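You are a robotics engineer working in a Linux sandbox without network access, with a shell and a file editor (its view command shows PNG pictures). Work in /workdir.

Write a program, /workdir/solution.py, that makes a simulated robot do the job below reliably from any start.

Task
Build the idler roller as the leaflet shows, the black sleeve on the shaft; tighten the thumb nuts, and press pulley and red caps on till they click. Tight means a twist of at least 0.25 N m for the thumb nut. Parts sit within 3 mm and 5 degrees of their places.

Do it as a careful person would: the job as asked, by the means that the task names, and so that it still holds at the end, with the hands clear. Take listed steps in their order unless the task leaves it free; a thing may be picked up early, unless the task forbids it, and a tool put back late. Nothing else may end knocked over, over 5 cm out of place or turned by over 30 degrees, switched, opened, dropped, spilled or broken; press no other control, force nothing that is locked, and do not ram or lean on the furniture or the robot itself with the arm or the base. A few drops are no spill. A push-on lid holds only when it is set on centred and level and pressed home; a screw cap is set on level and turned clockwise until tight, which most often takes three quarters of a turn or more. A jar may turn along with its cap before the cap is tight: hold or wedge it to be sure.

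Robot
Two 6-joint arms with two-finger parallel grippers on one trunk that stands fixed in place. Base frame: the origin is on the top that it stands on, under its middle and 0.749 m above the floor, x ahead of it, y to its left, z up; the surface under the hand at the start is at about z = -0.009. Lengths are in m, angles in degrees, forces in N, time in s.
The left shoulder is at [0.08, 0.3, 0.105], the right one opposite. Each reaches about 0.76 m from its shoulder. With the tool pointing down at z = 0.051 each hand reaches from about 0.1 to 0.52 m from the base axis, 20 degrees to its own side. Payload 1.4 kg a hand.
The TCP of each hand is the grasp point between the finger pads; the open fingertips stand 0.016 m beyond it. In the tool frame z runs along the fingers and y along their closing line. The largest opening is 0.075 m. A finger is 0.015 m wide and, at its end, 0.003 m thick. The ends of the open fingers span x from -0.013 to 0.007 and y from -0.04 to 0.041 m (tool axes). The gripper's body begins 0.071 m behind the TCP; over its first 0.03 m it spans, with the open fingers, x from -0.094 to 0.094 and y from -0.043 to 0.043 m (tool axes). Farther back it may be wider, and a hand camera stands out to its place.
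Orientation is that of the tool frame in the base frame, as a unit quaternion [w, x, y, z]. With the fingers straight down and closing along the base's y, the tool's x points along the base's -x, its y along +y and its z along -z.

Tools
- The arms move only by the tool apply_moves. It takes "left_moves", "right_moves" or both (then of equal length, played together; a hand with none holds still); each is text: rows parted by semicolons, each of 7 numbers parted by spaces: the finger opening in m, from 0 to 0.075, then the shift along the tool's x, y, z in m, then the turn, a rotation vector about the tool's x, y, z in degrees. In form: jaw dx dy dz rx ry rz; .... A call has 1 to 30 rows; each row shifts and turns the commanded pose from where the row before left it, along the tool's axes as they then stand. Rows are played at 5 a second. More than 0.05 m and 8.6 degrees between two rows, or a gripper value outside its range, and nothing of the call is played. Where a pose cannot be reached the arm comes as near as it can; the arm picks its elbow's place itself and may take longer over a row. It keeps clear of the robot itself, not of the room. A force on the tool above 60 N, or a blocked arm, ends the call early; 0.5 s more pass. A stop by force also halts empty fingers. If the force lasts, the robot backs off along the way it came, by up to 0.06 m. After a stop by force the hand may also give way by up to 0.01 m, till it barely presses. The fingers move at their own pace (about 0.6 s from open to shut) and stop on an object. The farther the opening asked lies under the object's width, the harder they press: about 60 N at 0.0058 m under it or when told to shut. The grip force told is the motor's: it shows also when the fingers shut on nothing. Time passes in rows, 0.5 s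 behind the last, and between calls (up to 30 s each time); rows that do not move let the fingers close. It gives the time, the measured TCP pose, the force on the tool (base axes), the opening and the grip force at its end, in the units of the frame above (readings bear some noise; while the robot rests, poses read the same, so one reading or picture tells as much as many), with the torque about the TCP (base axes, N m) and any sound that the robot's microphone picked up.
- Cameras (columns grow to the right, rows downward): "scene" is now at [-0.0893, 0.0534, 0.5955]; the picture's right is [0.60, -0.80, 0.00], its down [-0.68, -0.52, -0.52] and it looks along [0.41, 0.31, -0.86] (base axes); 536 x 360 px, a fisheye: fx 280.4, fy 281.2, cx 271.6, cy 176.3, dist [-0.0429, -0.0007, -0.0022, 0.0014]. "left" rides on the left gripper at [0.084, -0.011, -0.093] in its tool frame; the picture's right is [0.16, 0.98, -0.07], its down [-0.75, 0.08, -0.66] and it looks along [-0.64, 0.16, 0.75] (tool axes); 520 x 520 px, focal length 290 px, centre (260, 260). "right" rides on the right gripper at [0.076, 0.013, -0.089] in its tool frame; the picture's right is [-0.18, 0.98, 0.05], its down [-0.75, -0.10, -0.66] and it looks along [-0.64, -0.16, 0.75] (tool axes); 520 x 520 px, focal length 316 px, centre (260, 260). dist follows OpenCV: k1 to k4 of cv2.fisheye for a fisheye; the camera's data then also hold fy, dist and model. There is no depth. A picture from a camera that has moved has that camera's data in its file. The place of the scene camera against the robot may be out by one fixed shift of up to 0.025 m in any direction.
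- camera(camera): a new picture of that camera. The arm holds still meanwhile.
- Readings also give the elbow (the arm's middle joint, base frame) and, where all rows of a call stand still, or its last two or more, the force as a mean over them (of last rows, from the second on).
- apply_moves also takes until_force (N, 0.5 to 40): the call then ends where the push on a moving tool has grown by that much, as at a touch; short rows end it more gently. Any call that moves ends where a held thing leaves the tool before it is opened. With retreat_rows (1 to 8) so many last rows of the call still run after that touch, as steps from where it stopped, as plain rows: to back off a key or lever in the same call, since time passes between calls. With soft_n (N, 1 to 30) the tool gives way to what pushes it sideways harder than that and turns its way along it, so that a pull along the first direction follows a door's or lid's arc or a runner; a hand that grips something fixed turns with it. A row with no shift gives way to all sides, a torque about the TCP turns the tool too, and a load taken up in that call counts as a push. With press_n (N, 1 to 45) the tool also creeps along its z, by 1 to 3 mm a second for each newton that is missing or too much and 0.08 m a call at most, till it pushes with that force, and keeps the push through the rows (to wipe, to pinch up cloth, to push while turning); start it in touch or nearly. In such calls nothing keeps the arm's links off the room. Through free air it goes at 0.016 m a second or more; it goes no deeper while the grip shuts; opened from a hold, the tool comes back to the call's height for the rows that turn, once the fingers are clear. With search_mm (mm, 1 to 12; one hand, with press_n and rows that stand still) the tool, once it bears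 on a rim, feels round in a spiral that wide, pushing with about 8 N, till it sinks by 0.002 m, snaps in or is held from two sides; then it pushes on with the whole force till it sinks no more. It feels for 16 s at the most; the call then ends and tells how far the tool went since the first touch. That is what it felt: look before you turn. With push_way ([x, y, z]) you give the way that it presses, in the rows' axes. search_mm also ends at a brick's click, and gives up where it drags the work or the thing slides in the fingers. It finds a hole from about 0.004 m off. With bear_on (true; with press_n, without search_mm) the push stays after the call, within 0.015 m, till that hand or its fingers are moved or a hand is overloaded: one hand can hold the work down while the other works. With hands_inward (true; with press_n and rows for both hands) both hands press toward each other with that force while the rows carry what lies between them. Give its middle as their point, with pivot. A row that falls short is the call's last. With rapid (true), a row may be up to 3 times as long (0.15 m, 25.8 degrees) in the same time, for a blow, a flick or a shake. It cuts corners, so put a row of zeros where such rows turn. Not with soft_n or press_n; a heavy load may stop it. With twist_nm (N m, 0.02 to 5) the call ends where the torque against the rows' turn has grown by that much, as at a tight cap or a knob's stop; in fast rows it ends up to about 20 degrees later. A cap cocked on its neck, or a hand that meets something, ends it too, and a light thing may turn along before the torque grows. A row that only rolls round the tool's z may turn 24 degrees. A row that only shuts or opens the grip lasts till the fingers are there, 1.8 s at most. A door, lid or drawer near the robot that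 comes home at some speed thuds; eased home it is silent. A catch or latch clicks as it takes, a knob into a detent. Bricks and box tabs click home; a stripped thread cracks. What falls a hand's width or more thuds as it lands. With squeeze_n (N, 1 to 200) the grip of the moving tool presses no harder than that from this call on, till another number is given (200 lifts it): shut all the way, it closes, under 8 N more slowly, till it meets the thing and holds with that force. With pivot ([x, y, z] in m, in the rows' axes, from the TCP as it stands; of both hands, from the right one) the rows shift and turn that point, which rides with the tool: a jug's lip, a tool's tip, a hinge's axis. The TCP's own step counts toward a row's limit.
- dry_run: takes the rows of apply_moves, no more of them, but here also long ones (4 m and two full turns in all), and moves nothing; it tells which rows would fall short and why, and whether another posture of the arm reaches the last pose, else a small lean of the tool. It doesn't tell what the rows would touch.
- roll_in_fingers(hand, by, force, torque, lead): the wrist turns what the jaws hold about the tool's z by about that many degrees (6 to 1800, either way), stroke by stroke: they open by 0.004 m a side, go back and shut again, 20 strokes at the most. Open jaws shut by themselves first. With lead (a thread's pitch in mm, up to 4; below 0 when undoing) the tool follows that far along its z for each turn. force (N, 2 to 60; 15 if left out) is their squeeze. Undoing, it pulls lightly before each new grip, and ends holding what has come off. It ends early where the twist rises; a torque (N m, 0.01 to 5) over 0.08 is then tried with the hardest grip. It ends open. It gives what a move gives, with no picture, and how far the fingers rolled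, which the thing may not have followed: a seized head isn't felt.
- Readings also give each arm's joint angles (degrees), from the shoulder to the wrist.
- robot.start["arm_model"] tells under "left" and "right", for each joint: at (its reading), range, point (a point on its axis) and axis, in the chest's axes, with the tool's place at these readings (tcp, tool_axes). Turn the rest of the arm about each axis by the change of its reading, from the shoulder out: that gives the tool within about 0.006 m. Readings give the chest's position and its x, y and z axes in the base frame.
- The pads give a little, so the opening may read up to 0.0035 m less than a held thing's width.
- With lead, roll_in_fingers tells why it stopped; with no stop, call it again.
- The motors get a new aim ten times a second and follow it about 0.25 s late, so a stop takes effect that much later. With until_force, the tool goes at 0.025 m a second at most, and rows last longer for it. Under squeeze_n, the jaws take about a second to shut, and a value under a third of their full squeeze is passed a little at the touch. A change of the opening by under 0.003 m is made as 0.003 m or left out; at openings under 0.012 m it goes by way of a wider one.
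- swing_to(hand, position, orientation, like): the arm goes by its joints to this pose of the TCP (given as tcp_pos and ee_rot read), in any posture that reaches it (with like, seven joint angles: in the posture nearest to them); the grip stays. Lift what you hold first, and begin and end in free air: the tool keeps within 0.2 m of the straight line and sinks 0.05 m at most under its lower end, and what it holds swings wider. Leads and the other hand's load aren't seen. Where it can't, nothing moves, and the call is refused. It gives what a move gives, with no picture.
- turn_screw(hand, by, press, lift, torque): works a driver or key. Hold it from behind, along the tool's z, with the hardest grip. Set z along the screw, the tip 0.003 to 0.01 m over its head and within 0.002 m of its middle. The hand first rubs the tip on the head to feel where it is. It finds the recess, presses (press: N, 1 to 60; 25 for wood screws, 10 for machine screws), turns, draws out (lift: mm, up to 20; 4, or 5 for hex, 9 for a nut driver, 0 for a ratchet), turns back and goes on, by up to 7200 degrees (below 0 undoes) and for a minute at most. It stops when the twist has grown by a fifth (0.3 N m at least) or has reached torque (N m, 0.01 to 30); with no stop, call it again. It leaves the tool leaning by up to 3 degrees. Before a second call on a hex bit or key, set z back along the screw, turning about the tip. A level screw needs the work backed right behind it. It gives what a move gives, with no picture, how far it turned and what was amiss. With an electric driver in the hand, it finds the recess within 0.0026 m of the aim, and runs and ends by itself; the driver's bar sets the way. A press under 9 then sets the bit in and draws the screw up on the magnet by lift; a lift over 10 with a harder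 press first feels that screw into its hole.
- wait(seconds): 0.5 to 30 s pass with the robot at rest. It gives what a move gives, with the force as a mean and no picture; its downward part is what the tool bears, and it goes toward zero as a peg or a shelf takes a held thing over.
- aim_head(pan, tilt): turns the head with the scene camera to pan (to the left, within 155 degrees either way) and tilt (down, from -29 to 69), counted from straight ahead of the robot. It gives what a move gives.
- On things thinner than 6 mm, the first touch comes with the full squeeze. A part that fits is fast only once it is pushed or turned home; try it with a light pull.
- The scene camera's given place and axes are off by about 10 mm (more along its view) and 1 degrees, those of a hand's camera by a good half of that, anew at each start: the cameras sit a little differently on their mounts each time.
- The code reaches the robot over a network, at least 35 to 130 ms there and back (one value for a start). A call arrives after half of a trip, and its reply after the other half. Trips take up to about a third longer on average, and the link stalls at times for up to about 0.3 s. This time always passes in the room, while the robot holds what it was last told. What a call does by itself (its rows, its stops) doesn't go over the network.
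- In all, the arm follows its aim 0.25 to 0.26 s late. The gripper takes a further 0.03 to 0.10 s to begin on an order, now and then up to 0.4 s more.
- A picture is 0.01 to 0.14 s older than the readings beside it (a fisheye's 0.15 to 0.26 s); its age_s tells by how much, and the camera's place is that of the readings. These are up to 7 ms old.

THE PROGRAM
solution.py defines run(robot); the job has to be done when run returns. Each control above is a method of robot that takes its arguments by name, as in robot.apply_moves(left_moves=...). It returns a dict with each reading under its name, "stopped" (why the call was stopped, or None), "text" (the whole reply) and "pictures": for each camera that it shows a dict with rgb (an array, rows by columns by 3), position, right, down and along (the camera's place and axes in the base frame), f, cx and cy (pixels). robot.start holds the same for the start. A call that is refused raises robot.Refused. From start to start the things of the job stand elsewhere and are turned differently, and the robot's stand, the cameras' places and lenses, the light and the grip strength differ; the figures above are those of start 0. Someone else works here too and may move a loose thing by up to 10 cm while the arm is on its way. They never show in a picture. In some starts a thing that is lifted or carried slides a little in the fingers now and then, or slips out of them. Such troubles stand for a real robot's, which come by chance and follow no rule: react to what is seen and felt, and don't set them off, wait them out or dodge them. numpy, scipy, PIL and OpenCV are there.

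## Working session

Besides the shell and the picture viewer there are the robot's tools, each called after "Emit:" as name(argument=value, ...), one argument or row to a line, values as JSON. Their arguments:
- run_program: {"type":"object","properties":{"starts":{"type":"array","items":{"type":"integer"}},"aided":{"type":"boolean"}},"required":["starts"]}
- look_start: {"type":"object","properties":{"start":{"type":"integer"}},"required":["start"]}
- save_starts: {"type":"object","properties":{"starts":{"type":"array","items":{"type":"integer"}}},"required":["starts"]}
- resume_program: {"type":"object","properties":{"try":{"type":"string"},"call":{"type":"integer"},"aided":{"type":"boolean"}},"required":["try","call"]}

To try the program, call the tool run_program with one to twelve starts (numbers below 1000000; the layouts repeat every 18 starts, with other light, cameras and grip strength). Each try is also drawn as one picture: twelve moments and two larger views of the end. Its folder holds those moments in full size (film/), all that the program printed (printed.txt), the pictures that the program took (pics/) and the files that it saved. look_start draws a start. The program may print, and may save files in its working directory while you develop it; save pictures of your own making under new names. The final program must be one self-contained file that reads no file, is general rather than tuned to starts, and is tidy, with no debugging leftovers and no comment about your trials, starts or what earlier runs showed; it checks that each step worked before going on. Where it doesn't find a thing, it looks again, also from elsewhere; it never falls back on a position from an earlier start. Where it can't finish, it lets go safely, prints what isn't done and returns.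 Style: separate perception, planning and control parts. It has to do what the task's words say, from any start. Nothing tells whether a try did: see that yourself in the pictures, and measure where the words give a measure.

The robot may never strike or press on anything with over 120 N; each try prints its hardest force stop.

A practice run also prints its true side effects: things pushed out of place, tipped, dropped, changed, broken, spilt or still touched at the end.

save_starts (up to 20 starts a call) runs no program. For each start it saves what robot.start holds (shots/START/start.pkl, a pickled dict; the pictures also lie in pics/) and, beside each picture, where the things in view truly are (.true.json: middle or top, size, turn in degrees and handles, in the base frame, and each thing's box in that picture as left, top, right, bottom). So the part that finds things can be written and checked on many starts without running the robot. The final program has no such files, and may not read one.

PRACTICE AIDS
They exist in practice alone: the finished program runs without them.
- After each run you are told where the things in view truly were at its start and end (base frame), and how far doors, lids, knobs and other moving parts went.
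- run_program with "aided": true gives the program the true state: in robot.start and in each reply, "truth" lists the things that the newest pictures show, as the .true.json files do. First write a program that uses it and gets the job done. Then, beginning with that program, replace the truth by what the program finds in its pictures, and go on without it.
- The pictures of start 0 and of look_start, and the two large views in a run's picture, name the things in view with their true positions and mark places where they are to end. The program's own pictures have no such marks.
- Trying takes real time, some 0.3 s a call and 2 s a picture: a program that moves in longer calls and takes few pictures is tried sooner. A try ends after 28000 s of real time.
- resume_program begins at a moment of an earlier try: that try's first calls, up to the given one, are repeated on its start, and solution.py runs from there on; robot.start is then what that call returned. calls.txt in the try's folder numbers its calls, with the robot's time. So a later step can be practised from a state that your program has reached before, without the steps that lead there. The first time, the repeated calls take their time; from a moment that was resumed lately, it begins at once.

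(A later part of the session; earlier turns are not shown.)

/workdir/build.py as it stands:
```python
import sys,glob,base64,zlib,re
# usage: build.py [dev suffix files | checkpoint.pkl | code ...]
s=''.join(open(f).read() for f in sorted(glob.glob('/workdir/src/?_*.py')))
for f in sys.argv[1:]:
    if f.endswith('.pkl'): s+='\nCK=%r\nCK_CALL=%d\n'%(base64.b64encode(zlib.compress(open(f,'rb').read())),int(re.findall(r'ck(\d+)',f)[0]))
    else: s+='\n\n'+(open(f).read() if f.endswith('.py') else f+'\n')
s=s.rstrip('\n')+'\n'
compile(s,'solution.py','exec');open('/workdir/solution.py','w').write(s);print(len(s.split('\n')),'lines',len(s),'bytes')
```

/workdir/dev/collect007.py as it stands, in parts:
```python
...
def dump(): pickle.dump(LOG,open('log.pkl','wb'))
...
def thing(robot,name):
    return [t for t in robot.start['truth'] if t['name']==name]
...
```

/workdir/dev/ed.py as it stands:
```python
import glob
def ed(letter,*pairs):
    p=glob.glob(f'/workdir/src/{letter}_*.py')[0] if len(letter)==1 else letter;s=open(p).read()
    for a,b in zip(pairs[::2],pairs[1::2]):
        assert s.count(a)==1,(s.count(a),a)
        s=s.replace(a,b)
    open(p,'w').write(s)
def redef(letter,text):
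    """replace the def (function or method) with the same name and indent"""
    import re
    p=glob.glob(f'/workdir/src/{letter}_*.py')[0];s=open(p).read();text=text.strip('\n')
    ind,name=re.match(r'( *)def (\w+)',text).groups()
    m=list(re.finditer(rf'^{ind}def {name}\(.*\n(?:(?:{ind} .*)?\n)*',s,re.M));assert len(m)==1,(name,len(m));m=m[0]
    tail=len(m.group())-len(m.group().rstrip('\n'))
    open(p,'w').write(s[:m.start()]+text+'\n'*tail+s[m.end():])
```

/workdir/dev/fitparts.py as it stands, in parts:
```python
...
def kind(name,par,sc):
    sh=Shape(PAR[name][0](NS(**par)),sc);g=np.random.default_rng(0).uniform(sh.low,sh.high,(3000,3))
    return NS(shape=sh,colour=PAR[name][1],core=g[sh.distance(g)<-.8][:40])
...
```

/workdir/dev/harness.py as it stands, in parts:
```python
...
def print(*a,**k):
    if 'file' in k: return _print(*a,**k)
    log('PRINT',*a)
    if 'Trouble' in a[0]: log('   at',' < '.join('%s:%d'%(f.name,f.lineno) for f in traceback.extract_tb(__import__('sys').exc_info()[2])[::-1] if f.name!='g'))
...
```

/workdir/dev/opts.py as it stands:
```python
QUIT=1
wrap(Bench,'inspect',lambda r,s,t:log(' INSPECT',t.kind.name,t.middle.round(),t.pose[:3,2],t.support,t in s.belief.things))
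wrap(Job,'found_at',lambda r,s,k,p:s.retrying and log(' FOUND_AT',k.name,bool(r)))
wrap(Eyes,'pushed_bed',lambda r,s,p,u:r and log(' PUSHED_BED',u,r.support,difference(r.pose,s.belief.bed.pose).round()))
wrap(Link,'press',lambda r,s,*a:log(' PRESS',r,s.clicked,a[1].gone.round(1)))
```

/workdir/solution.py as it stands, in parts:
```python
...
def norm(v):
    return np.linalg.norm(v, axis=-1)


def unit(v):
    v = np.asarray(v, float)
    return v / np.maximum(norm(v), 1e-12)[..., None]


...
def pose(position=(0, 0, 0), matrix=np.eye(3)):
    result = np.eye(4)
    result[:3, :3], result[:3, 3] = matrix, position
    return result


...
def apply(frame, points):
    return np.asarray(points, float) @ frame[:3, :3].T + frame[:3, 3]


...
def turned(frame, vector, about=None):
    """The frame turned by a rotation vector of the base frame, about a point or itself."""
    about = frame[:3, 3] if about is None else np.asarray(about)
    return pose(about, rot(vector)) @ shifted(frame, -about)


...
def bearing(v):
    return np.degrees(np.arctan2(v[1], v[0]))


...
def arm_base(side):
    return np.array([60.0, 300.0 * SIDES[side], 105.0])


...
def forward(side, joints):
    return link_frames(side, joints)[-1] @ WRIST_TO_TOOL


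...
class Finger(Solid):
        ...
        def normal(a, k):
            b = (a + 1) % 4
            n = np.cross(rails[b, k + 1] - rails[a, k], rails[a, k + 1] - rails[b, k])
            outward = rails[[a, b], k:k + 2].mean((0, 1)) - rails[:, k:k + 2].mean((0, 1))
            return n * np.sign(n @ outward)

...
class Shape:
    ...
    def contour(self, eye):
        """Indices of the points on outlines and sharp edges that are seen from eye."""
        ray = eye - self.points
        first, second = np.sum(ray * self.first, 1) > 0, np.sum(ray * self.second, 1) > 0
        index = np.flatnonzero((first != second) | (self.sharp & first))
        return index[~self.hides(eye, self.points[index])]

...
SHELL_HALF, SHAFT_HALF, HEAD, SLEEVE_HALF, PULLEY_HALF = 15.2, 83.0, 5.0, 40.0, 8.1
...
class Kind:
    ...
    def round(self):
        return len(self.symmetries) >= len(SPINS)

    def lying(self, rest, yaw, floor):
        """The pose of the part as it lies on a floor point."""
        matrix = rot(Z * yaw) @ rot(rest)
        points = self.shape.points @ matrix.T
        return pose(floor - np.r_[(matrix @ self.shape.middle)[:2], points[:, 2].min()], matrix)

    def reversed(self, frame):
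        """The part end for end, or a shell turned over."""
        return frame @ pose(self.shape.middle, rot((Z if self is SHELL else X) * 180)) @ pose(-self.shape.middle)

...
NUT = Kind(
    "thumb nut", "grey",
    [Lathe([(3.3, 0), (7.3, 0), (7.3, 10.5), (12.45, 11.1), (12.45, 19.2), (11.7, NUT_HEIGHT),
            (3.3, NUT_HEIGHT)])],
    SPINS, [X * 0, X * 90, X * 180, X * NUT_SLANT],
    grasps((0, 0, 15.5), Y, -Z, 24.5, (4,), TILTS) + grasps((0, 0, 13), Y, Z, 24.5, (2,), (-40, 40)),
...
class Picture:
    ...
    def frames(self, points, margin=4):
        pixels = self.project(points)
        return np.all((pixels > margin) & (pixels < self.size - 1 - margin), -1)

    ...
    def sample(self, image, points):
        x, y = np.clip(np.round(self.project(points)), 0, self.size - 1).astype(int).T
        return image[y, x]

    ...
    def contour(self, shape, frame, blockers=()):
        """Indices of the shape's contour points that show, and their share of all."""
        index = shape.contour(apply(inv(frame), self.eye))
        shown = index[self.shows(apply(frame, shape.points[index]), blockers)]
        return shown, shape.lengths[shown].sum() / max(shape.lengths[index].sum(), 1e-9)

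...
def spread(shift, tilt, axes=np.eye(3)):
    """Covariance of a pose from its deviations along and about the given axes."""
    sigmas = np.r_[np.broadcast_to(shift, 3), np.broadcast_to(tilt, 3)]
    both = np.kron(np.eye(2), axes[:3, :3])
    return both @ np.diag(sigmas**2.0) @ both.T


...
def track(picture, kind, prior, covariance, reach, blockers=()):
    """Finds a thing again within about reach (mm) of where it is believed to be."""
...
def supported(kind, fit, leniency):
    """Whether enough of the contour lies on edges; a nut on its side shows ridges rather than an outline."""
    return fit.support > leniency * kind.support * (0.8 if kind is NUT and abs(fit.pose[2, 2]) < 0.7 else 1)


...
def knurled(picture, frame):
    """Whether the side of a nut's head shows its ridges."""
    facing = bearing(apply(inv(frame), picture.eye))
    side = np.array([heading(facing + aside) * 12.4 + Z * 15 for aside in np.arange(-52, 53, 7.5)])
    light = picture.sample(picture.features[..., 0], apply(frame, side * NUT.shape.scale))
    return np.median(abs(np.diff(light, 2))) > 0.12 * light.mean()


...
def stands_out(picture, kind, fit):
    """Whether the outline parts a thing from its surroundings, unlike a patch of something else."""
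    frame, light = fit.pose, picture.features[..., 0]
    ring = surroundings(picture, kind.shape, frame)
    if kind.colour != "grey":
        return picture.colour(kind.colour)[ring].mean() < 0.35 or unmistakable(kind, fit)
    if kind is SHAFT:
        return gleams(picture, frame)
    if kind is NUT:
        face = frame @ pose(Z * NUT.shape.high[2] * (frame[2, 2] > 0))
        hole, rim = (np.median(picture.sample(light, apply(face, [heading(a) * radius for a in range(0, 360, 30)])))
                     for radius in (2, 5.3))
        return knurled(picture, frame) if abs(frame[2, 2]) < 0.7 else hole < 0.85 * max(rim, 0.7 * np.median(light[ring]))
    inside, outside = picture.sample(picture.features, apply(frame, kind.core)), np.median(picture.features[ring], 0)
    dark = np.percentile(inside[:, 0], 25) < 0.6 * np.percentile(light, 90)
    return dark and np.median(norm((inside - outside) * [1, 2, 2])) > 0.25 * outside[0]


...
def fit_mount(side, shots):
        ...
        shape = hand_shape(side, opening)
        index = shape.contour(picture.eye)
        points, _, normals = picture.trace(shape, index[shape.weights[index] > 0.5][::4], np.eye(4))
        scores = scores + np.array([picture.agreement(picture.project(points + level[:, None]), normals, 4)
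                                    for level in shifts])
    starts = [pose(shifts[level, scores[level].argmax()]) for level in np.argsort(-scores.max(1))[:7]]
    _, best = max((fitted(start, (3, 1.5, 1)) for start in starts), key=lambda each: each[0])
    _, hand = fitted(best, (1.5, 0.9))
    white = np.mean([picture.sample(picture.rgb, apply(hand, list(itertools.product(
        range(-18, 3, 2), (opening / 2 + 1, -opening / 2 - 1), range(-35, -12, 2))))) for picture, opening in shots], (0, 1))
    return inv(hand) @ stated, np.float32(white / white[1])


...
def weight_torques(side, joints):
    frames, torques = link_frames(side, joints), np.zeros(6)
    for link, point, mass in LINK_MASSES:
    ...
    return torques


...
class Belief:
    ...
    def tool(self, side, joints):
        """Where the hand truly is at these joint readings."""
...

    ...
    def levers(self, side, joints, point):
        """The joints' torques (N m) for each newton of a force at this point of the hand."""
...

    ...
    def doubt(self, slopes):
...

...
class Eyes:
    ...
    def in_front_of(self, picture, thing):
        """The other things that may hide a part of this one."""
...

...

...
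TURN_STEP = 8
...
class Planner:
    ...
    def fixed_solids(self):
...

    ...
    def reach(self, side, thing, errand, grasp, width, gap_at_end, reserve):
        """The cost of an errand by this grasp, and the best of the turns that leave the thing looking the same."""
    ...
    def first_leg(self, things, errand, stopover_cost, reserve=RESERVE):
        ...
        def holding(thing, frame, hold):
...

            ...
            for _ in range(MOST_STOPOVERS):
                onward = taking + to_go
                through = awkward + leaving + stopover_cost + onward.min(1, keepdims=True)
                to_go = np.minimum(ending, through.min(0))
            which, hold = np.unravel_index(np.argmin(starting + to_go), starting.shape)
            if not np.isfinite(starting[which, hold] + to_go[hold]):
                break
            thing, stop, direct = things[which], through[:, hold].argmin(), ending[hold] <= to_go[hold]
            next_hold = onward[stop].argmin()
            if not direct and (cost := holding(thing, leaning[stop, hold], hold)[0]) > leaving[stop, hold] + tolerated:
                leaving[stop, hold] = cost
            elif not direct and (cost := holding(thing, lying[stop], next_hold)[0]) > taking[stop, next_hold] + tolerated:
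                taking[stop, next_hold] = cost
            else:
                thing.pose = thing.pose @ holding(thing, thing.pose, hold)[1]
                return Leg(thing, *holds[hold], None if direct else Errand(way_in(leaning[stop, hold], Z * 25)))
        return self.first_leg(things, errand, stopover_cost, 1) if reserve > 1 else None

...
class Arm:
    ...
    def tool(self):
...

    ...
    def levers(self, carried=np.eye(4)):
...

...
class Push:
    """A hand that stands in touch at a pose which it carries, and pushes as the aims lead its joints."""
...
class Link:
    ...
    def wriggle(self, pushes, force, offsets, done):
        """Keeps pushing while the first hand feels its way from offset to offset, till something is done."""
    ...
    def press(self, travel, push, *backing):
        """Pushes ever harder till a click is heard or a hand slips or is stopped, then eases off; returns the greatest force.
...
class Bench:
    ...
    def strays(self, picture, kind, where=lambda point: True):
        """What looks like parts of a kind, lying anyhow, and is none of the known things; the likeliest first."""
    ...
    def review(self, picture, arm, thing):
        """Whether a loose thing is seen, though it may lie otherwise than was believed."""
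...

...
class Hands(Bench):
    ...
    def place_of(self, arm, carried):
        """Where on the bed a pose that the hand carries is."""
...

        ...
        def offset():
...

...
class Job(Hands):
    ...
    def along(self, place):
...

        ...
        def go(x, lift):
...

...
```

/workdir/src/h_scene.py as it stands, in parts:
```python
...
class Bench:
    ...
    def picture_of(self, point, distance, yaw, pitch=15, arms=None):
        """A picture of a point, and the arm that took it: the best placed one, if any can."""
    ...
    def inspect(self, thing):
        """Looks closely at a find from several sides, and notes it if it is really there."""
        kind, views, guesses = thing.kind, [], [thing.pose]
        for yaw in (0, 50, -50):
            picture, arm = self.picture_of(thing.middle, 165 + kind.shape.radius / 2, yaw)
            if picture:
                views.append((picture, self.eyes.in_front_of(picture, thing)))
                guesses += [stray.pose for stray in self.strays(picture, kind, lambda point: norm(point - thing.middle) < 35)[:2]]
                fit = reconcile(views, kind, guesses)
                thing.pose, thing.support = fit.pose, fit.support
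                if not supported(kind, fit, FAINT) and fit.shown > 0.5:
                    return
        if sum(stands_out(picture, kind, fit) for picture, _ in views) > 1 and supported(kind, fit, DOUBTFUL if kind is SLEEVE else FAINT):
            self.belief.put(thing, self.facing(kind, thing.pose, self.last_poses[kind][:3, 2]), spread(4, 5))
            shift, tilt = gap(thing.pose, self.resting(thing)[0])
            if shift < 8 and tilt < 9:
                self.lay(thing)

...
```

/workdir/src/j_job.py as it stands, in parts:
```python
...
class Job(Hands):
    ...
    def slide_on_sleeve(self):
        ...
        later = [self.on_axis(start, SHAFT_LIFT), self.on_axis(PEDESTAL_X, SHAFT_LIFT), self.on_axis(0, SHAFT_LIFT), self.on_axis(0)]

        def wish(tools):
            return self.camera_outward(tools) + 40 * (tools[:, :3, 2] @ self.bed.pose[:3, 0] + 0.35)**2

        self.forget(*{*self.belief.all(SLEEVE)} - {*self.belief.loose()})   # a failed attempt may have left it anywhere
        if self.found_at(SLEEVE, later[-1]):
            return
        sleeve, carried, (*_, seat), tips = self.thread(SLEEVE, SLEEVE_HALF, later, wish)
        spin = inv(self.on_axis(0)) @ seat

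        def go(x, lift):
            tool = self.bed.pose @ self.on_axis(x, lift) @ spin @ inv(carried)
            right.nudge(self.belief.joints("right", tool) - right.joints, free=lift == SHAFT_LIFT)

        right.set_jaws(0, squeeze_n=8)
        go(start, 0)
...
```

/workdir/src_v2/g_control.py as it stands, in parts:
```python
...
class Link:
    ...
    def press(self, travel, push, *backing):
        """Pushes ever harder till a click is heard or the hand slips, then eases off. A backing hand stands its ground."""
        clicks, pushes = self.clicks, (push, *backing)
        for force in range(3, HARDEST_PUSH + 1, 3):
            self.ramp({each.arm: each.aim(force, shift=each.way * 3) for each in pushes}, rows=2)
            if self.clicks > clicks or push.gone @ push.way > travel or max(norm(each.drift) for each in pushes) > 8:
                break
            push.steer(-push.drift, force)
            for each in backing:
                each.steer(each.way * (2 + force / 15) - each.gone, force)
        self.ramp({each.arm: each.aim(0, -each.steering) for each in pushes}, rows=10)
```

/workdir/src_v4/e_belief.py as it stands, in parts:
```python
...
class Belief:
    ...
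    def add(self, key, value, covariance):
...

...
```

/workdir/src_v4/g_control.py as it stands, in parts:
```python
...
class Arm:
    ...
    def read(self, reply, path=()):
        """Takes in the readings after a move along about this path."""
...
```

```bash
cd /workdir && cp -r src src_v5 && cat > dev/wrap.py <<'E'
import glob,tokenize,io,ast,sys
L=120
def once(src,skip):
    lines=src.split('\n');toks=list(tokenize.generate_tokens(io.StringIO(src).readline))
    for n,line in enumerate(lines,1):
        if len(line)<=L or line in skip: continue
        stack=[];c=[];prev=None
        for t in toks:
            if t.start[0]>n: break
            if t.start[0]==n and stack and prev.end[0]==n and t.type!=tokenize.COMMENT:
                pen={'for':0,'if':4,'and':3,'or':2,'else':5,'+':9,'-':10,'&':8,'*':16,'@':18,'>':12,'<':12}.get(t.string)
                if t.string in '+-*' and prev.end[1]==t.start[1] or (t.string in '+-*' and line[t.end[1]:t.end[1]+1]!=' '): pen=None
                if prev.string==',' and not stack[-1][2]: pen=4
                if pen is not None:
                    col=stack[-1][0]
                    a,b=line[:prev.end[1]],' '*col+line[t.start[1]:]
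                    if len(a)<=L and len(b)<=L: c.append((pen+8*len(stack)+abs(len(a)-len(b))/12+(len(b.strip())<12)*10,a,b))
            if t.type==tokenize.OP and t.string in '([{':
                rest=lines[t.start[0]-1][t.end[1]:].strip()
                nxt=lines[t.start[0]]
                stack.append([t.end[1] if rest else len(nxt)-len(nxt.lstrip()),t.start[0],False])
            elif t.type==tokenize.OP and t.string in ')]}': stack.pop()
            elif stack and t.string=='for': stack[-1][2]=True
            elif stack and t.string=='in': stack[-1][2]=False
            if t.type not in (tokenize.NL,tokenize.COMMENT): prev=t
        if c and min(c)[0]<26:
            _,a,b=min(c);lines[n-1:n]=[a,b];print(a);print(b);return '\n'.join(lines)
        skip.add(line)
for f in sorted(glob.glob('/workdir/src/?_*.py')):
    s0=s=open(f).read();skip=set()
    while (r:=once(s,skip)): s=r
    assert ast.dump(ast.parse(s))==ast.dump(ast.parse(s0))
    if len(sys.argv)>1: open(f,'w').write(s)
    for l in skip: print('!!',f[13],l)
E
python dev/wrap.py
```

```text
                 (10.2, HEAD - SHAFT_HALF), (6.95, HEAD - SHAFT_HALF),
                 (6.95, SHAFT_HALF - 1.2), (5.8, SHAFT_HALF), (0, SHAFT_HALF)]
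    [hold for z in (0, -10, -20)
     for hold in grasps((0, 0, z), Y, X, 24.0, (6,), (*TILTS, -35), aside=1, awkward=-0.15 * z)],
    SPINS, [X * 90, X * 0],
    [hold for way in (Y, -Y) for hold in grasps((0, 0, 0), way, X, 40.0, (8, 4), TILTS, aside=-1)],
    + [hold for way in (Z, -Z) for y in (-22, 22)
       for hold in grasps((-7, y, 6), way, X, 12.0, (3,), (-20, 0, 20), aside=1, awkward=3)],
    axis, across = apply(frame,
                         np.outer(range(-70, 71, 7), Z)), unit(np.cross(frame[:3, 2], frame[:3, 3] - picture.eye))
    light = np.array([np.median(picture.sample(picture.features[..., 0], axis + across * aside))
                      for aside in np.arange(-10, 10.1, 0.5)])
        return knurled(picture, frame) if abs(frame[2, 2]) < 0.7 else hole < 0.85 * max(rim,
                                                                                        0.7 * np.median(light[ring]))
        return Fit(fits[-1].pose, fits[-1].covariance,
                   supports @ shown / max(shown.sum(), 0.5 * len(views)), shown.mean())
    best = max((fitted(guess @ pose(Z * slid)) for guess in guesses
                for slid in ((0, 8, -8) if kind is SHAFT else (0,))),
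        range(-18, 3, 2), (opening / 2 + 1, -opening / 2 - 1), range(-35, -12, 2)))))
                     for picture, opening in shots], (0, 1))
!! d         fit = best([shifted(turned(fit.pose, random.normal(0, (2, 2, 4)), pivot), (pivot - picture.eye) * random.normal(0, 0.05))
!! d     """The fit that suits some views best, each a picture and its blockers; the thing lies about as guessed, or the other way round."""
            starts = [kind.reversed(hollow_up)] + [turned(hollow_up, hollow_up[:3, 2] * roll, thing.middle)
                                                   for roll in range(-24, 25, 12)]
        rivals = [track(picture, kind, start, doubt + spread(0, (0, 0, 8 * (merit(start, 0) < 0)), start), 8, blockers)
                  for start in starts]
!! e         return slopes, self.doubt(slopes) + ray @ ray.T * thing.kind.size_doubt**2 + spread(0.15, 12 / thing.kind.shape.radius)
!! e             swung = max((track(picture, thing.kind, turned(thing.pose, tool[:3, 1] * tilt, thing.middle), sliding, 8, blockers)
        frame = turned(frame, unit(np.cross(along, -Z)) * np.clip(angle(along, -Z) - EASY_TILT, 0, lean),
                       apply(frame, kind.shape.middle))
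        guarded = [cdist(ARM_FEET, apply(forward(side, each), GUARD_BALLS[:, :3])) - GUARD_BALLS[:, 3]
                   for each in joints]
        floors = np.array([pose(spot, rot(Z * yaw)) for spot in spots[np.argsort(remote)[:12]]
                           for yaw in range(0, 360, 20)])
            leaning, leaving = zip(*(least_strain(side, eased(kind, lying, grasp, lean), grasp, width)
                                     for side, grasp, width in holds))
        ending = awkward + [self.reach(side, things[0], errand, grasp, width, GAP_TO_LEAVE, reserve)[0]
                            for side, grasp, width in holds]
            elif not direct and (cost := holding(thing, lying[stop], next_hold)[0]) > taking[stop,
                                                                                             next_hold] + tolerated:
        for tilt, spin, ahead, share in itertools.product(range(0, 61, 5), range(-100, 101, 20),
                                                          (22, 30), (1, 0.85, 1.2)):
        _, index = self.choose(side, [way_in(tool, Z * -20) for tool in tools],
                               WIDE_OPEN, extra=np.where(low, np.inf, extra))
        ways = [[shifted(tool, Z * 5 - (20 + run_up) * way), shifted(tool, -(8 + run_up) * way), tool]
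                for tool in tools]
        spins = bearing(frames[0][:3, 3]
                        - arm_base(side)) - bearing(-(frames[0] @ grasp)[:3, 0]) + np.arange(112, -113, -TURN_STEP)
                a[0], b[0] = [a[0], b[0]] + np.clip(b[0] - a[0], -24, 24) * random.choice([0, 0, 0.25, 0.5],
                                                                                          2) * [1, -1]
        own, extra = weight_torques(self.side, joints), -load * self.belief.levers(self.side, joints,
                                                                                   forward(self.side, joints)[:3, 3])[2]
!! g         """Pushes ever harder till a click is heard or a hand slips or is stopped, then eases off; returns the greatest force.
        self.planner.furnish([(shape, origin @ place)
                              for shape, place in [(card, self.leaflet), (wall, self.leaflet), *self.trays]])
                unseen[picture.frames(spots, 40) & picture.shows(spots + Z * 12, [self.bed.solid])
                       & (norm(spots - picture.eye) < 280)] *= 0.3
        blockers = self.planner.fixed_solids()[:1] + [thing.solid for thing in self.belief.things
                                                      if picture.frames(thing.middle, -100)]
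                if not any(overlap(kind, fit.pose, other.kind, other.pose, 4 if other.kind is kind else -1)
                           for other in self.belief.things)]
                guesses += [stray.pose
                            for stray in self.strays(picture, kind, lambda point: norm(point - thing.middle) < 35)[:2]]
        if sum(stands_out(picture, kind, fit) for picture, _ in views) > 1 and supported(kind, fit, DOUBTFUL
                                                                                         if kind is SLEEVE else FAINT):
            picture, kind, floors[kind], kind.rests[:kind.usual],
            lambda point: norm(point - picture.eye) < 380, self.planner.fixed_solids()[:1])]
            if picture.frames(thing.middle) and norm(thing.middle - picture.eye) < 380 and not self.review(picture,
                                                                                                           arm, thing):
                if thing is not self.bed and picture.contour(*thing.solid,
                                                             self.eyes.in_front_of(picture, thing))[1] > 0.9:
            on_bed, *in_trays = [shape.distance(apply(inv(frame), [under]))[0] < 0
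                                 for shape, frame in [self.bed.solid, *self.planner.fixed_solids()]]
!! h         """Pictures, with the arms that took them, of where parts of these kinds most likely are. Tidy parts lie together."""
!! h         """The nearest pose in which the thing can lie at this height or on whatever is under it, and the doubts of its height and tilt."""
PLAY = {SHELL: (2.2, 5), SHAFT: (6, 7), SLEEVE: (3.5, 3),
        PULLEY: (9, 8), CAP: (2.2, 5), NUT: (6.5, 10), RED_CAP: (3, 12)}
        return self.link.wriggle([Push(arm, carried, -Z)], 4, offsets,
                                 lambda: offset()[2] < enough) and norm(offset()[:2]) < 7
!! i         """Raises the hand straight up, or by the shoulder where that is out of reach. If it is held back, it lets go."""
!! i         """Lays a held thing down from a little above this pose. The fingers open in two stages, so that it does not roll."""
!! i         """Whether a carried pose gets down to within enough of a place; where it lands short, it feels for the way in."""
        return next((thing for thing in self.belief.all(kind) if thing.place is not None
                     and gap(thing.place, place)[0] < 25), None)
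        places = [shifted(self.on_axis(MOUTH_X + half), Z * 45),
                  shifted(outside, Z * 35), outside, self.on_axis(MOUTH_X + half)]
        others = [self.belief.joints("right", self.bed.pose @ shifted(place, room) @ inv(right.held[thing].pose))
                  for place in later]
            if not right.settle(self.bed.pose @ shifted(ready, X * short) @ mouth,
                                (1, 1, 2.5, 3, 3, 10), carried @ mouth, tries=3):
        later = [self.on_axis(start, SHAFT_LIFT), self.on_axis(PEDESTAL_X, SHAFT_LIFT),
                 self.on_axis(0, SHAFT_LIFT), self.on_axis(0)]
        self.link.ramp({right: Push(right, carried, -way).aim(6, shift=-way * short),
                        left: Push(left, tips, way).aim(6)}, rows=8)
        force = 0 if self.link.clicked else self.link.press(25, Push(right, right_tips, -way),
                                                            Push(left, left_tips, way))
        for tilt, arm in itertools.product((0, 10, -10, 20, -20, 30, -30, 40, -40),
                                           self.nearest_arms(frames[0][:3, 3])):
            if not (self.measure(arm, nut, (0.2, 0.2, 1), 0.3)
                    or self.measure(arm, nut, (0.4, 0.4, 3), 1, leniency=EXPECTED)):
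!! j         """Presses the pulley on with the right fingertips, against the left ones behind the shaft's head; returns the force."""
!! j             return self.along(self.place_of(left, tips)) + 2 * SHAFT_HALF - self.along(self.place_of(right, carried @ mouth)) > 6
```

```bash
cd /workdir && cat > /tmp/e1.py <<'E'
exec(open('/workdir/dev/ed.py').read())
ed('d','''    axis, across = apply(frame, np.outer(range(-70, 71, 7), Z)), unit(np.cross(frame[:3, 2], frame[:3, 3] - picture.eye))
''','''    axis = apply(frame, np.outer(range(-70, 71, 7), Z))
    across = unit(np.cross(frame[:3, 2], frame[:3, 3] - picture.eye))
''','''    if kind is NUT:
        face =''','''    if kind is NUT and abs(frame[2, 2]) < 0.7:
        return knurled(picture, frame)
    if kind is NUT:
        face =''','''        return knurled(picture, frame) if abs(frame[2, 2]) < 0.7 else hole <''','''        return hole <''',
'''    white = np.mean([picture.sample(picture.rgb, apply(hand, list(itertools.product(
        range(-18, 3, 2), (opening / 2 + 1, -opening / 2 - 1), range(-35, -12, 2))))) for picture, opening in shots], (0, 1))
''','''    pads = np.array(list(itertools.product(range(-18, 3, 2), (1, -1), range(-35, -12, 2))))
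    white = np.mean([picture.sample(picture.rgb, apply(hand, pads * [1, opening / 2 + 1, 1]))
                     for picture, opening in shots], (0, 1))
''','''pivot), (pivot - picture.eye) * random.normal(0, 0.05))''','''pivot),
                            (pivot - picture.eye) * random.normal(0, 0.05))''',
'''    """The fit that suits some views best, each a picture and its blockers; the thing lies about as guessed, or the other way round."""
''','''    """The fit that suits some views best, each a picture and its blockers.

    The thing lies about as guessed, or the other way round.
    """
''')
ed('e','''        return slopes, self.doubt(slopes) + ray @ ray.T * thing.kind.size_doubt**2 + spread(0.15, 12 / thing.kind.shape.radius)
''','''        noise = ray @ ray.T * thing.kind.size_doubt**2 + spread(0.15, 12 / thing.kind.shape.radius)
        return slopes, self.doubt(slopes) + noise
''','''            swung = max((track(picture, thing.kind, turned(thing.pose, tool[:3, 1] * tilt, thing.middle), sliding, 8, blockers)
                         for tilt in range(-36, 37, 12)), key=lambda each: each.support)
''','''            starts = [turned(thing.pose, tool[:3, 1] * tilt, thing.middle) for tilt in range(-36, 37, 12)]
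            swung = max((track(picture, thing.kind, start, sliding, 8, blockers) for start in starts),
                        key=lambda each: each.support)
''','''            starts = [kind.reversed(hollow_up)] + [turned(hollow_up, hollow_up[:3, 2] * roll, thing.middle) for roll in range(-24, 25, 12)]
''','''            starts = [kind.reversed(hollow_up)]
            starts += [turned(hollow_up, hollow_up[:3, 2] * roll, thing.middle) for roll in range(-24, 25, 12)]
''')
ed('f','''            next_hold = onward[stop].argmin()
            if not direct and (cost := holding(thing, leaning[stop, hold], hold)[0]) > leaving[stop, hold] + tolerated:
                leaving[stop, hold] = cost
            elif not direct and (cost := holding(thing, lying[stop], next_hold)[0]) > taking[stop, next_hold] + tolerated:
                taking[stop, next_hold] = cost
''','''            retake = onward[stop].argmin()
            if not direct and (cost := holding(thing, leaning[stop, hold], hold)[0]) > leaving[stop, hold] + tolerated:
                leaving[stop, hold] = cost
            elif not direct and (cost := holding(thing, lying[stop], retake)[0]) > taking[stop, retake] + tolerated:
                taking[stop, retake] = cost
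''','''        spins = bearing(frames[0][:3, 3] - arm_base(side)) - bearing(-(frames[0] @ grasp)[:3, 0]) + np.arange(112, -113, -TURN_STEP)
''','''        middle = bearing(frames[0][:3, 3] - arm_base(side)) - bearing(-(frames[0] @ grasp)[:3, 0])
        spins = middle + np.arange(112, -113, -TURN_STEP)
''','''                a[0], b[0] = [a[0], b[0]] + np.clip(b[0] - a[0], -24, 24) * random.choice([0, 0, 0.25, 0.5], 2) * [1, -1]
''','''                inward = np.clip(b[0] - a[0], -24, 24) * random.choice([0, 0, 0.25, 0.5], 2)
                a[0], b[0] = a[0] + inward[0], b[0] - inward[1]
''')
ed('g','''        own, extra = weight_torques(self.side, joints), -load * self.belief.levers(self.side, joints, forward(self.side, joints)[:3, 3])[2]
''','''        own = weight_torques(self.side, joints)
        extra = -load * self.belief.levers(self.side, joints, forward(self.side, joints)[:3, 3])[2]
''','''then eases off; returns the greatest force.

        A backing hand stands its ground.''','''then eases off.

        A backing hand stands its ground. Returns the greatest force.''')
ed('h','''        blockers = self.planner.fixed_solids()[:1] + [thing.solid for thing in self.belief.things if picture.frames(thing.middle, -100)]
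''','''        blockers = self.planner.fixed_solids()[:1]
        blockers += [thing.solid for thing in self.belief.things if picture.frames(thing.middle, -100)]
''','''                guesses += [stray.pose for stray in self.strays(picture, kind, lambda point: norm(point - thing.middle) < 35)[:2]]
''','''                strays = self.strays(picture, kind, lambda point: norm(point - thing.middle) < 35)
                guesses += [stray.pose for stray in strays[:2]]
''','''        if sum(stands_out(picture, kind, fit) for picture, _ in views) > 1 and supported(''','''        distinct = sum(stands_out(picture, kind, fit) for picture, _ in views) > 1
        if distinct and supported(''','''            if picture.frames(thing.middle) and norm(thing.middle - picture.eye) < 380 and not self.review(picture, arm, thing):
                if thing is not self.bed and picture.contour(*thing.solid, self.eyes.in_front_of(picture, thing))[1] > 0.9:
''','''            in_view = picture.frames(thing.middle) and norm(thing.middle - picture.eye) < 380
            if in_view and not self.review(picture, arm, thing) and thing is not self.bed:
                _, unhidden = picture.contour(*thing.solid, self.eyes.in_front_of(picture, thing))
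                if unhidden > 0.9:
''','''"""Pictures, with the arms that took them, of where parts of these kinds most likely are. Tidy parts lie together."""''',
'''"""Pictures, each with its arm, of where parts of these kinds most likely are. Tidy parts lie together."""''',
'''"""The nearest pose in which the thing can lie at this height or on whatever is under it, and the doubts of its height and tilt."""''',
'''"""The nearest pose in which the thing can lie at this height, or else on whatever is under it.

        With it come the doubts of its height and tilt.
        """''')
ed('i','''        return self.link.wriggle([Push(arm, carried, -Z)], 4, offsets, lambda: offset()[2] < enough) and norm(offset()[:2]) < 7
''','''        down = self.link.wriggle([Push(arm, carried, -Z)], 4, offsets, lambda: offset()[2] < enough)
        return down and norm(offset()[:2]) < 7
''','Raises the hand straight up, or by the shoulder where that is out of reach. If it is held back, it lets go.','Raises the hand straight up, or by the shoulder where that is out of reach. Held back, it lets go.',
'Lays a held thing down from a little above this pose. The fingers open in two stages, so that it does not roll.','Lays a held thing down from a little above this pose, opening in two stages lest it roll.',
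'Whether a carried pose gets down to within enough of a place; where it lands short, it feels for the way in.','Whether a carried pose gets down to within enough of a place; landing short, it feels for the way in.')
ed('j','''        force = 0 if self.link.clicked else self.link.press(25, Push(right, right_tips, -way), Push(left, left_tips, way))
''','''        pushes = Push(right, right_tips, -way), Push(left, left_tips, way)
        force = 0 if self.link.clicked else self.link.press(25, *pushes)
''',"Presses the pulley on with the right fingertips, against the left ones behind the shaft's head; returns the force.","Presses pulley and shaft together between the fingertips of the two hands; returns the force.",
'''            return self.along(self.place_of(left, tips)) + 2 * SHAFT_HALF - self.along(self.place_of(right, carried @ mouth)) > 6
''','''            shaft_end = self.along(self.place_of(left, tips)) + 2 * SHAFT_HALF
            return shaft_end - self.along(self.place_of(right, carried @ mouth)) > 6
''')
E
python /tmp/e1.py; python dev/wrap.py w | grep '!!'; python build.py; awk 'length>120' solution.py; cat > dev/unused.py <<'E'
import ast,collections,re
s=open('/workdir/solution.py').read();t=ast.parse(s)
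loads=collections.Counter([n.id for n in ast.walk(t) if isinstance(n,ast.Name) and isinstance(n.ctx,ast.Load)]+[n.attr for n in ast.walk(t) if isinstance(n,ast.Attribute) and isinstance(n.ctx,ast.Load)])
for n in ast.walk(t):
    if isinstance(n,(ast.FunctionDef,ast.ClassDef)) and not loads[n.name] and not n.name.startswith('__'): print('def',n.name)
    if isinstance(n,ast.Attribute) and isinstance(n.ctx,ast.Store) and not loads[n.attr]: print('attr',n.attr)
    if isinstance(n,ast.Name) and isinstance(n.ctx,ast.Store) and not loads[n.id] and n.id!='_': print('name',n.id)
    if isinstance(n,ast.alias) and not loads[(n.asname or n.name)]: print('import',n.name)
    if isinstance(n,ast.FunctionDef):
        l={m.id for m in ast.walk(n) if isinstance(m,ast.Name) and isinstance(m.ctx,ast.Load)}
        st={m.id for m in ast.walk(n) if isinstance(m,ast.Name) and isinstance(m.ctx,ast.Store)}|{a.arg for a in n.args.args}
        if st-l-{'_','self'}: print('local',n.name,st-l-{'_','self'})
import symtable,builtins
top=symtable.symtable(s,'s','exec');G={x.get_name() for x in top.get_symbols() if x.is_assigned() or x.is_imported() or x.is_namespace()}
def walk(tb):
    for x in tb.get_symbols():
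        if x.is_global() and x.is_referenced() and x.get_name() not in G and not hasattr(builtins,x.get_name()): print('UNDEFINED',tb.get_name(),x.get_name())
    for c in tb.get_children(): walk(c)
walk(top)
E
python dev/unused.py
```

```text
3022 lines 153521 bytes
def run
local inspect {'arm'}
local slide_on_sleeve {'tips'}
```

```bash
cd /workdir && cat > /tmp/e1.py <<'E'
exec(open('/workdir/dev/ed.py').read())
ed('h','picture, arm = self.picture_of(thing.middle, 165','picture, _ = self.picture_of(thing.middle, 165')
ed('j','sleeve, carried, (*_, seat), tips = self.thread','sleeve, carried, (*_, seat), _ = self.thread')
E
python /tmp/e1.py; python build.py; python dev/unused.py; rm -rf src_v5; cp -r src src_v5; python build.py dev/harness.py dev/opts.py "ATTEMPTS=7"
```

```text
3022 lines 153516 bytes
def run
3167 lines 162768 bytes
```

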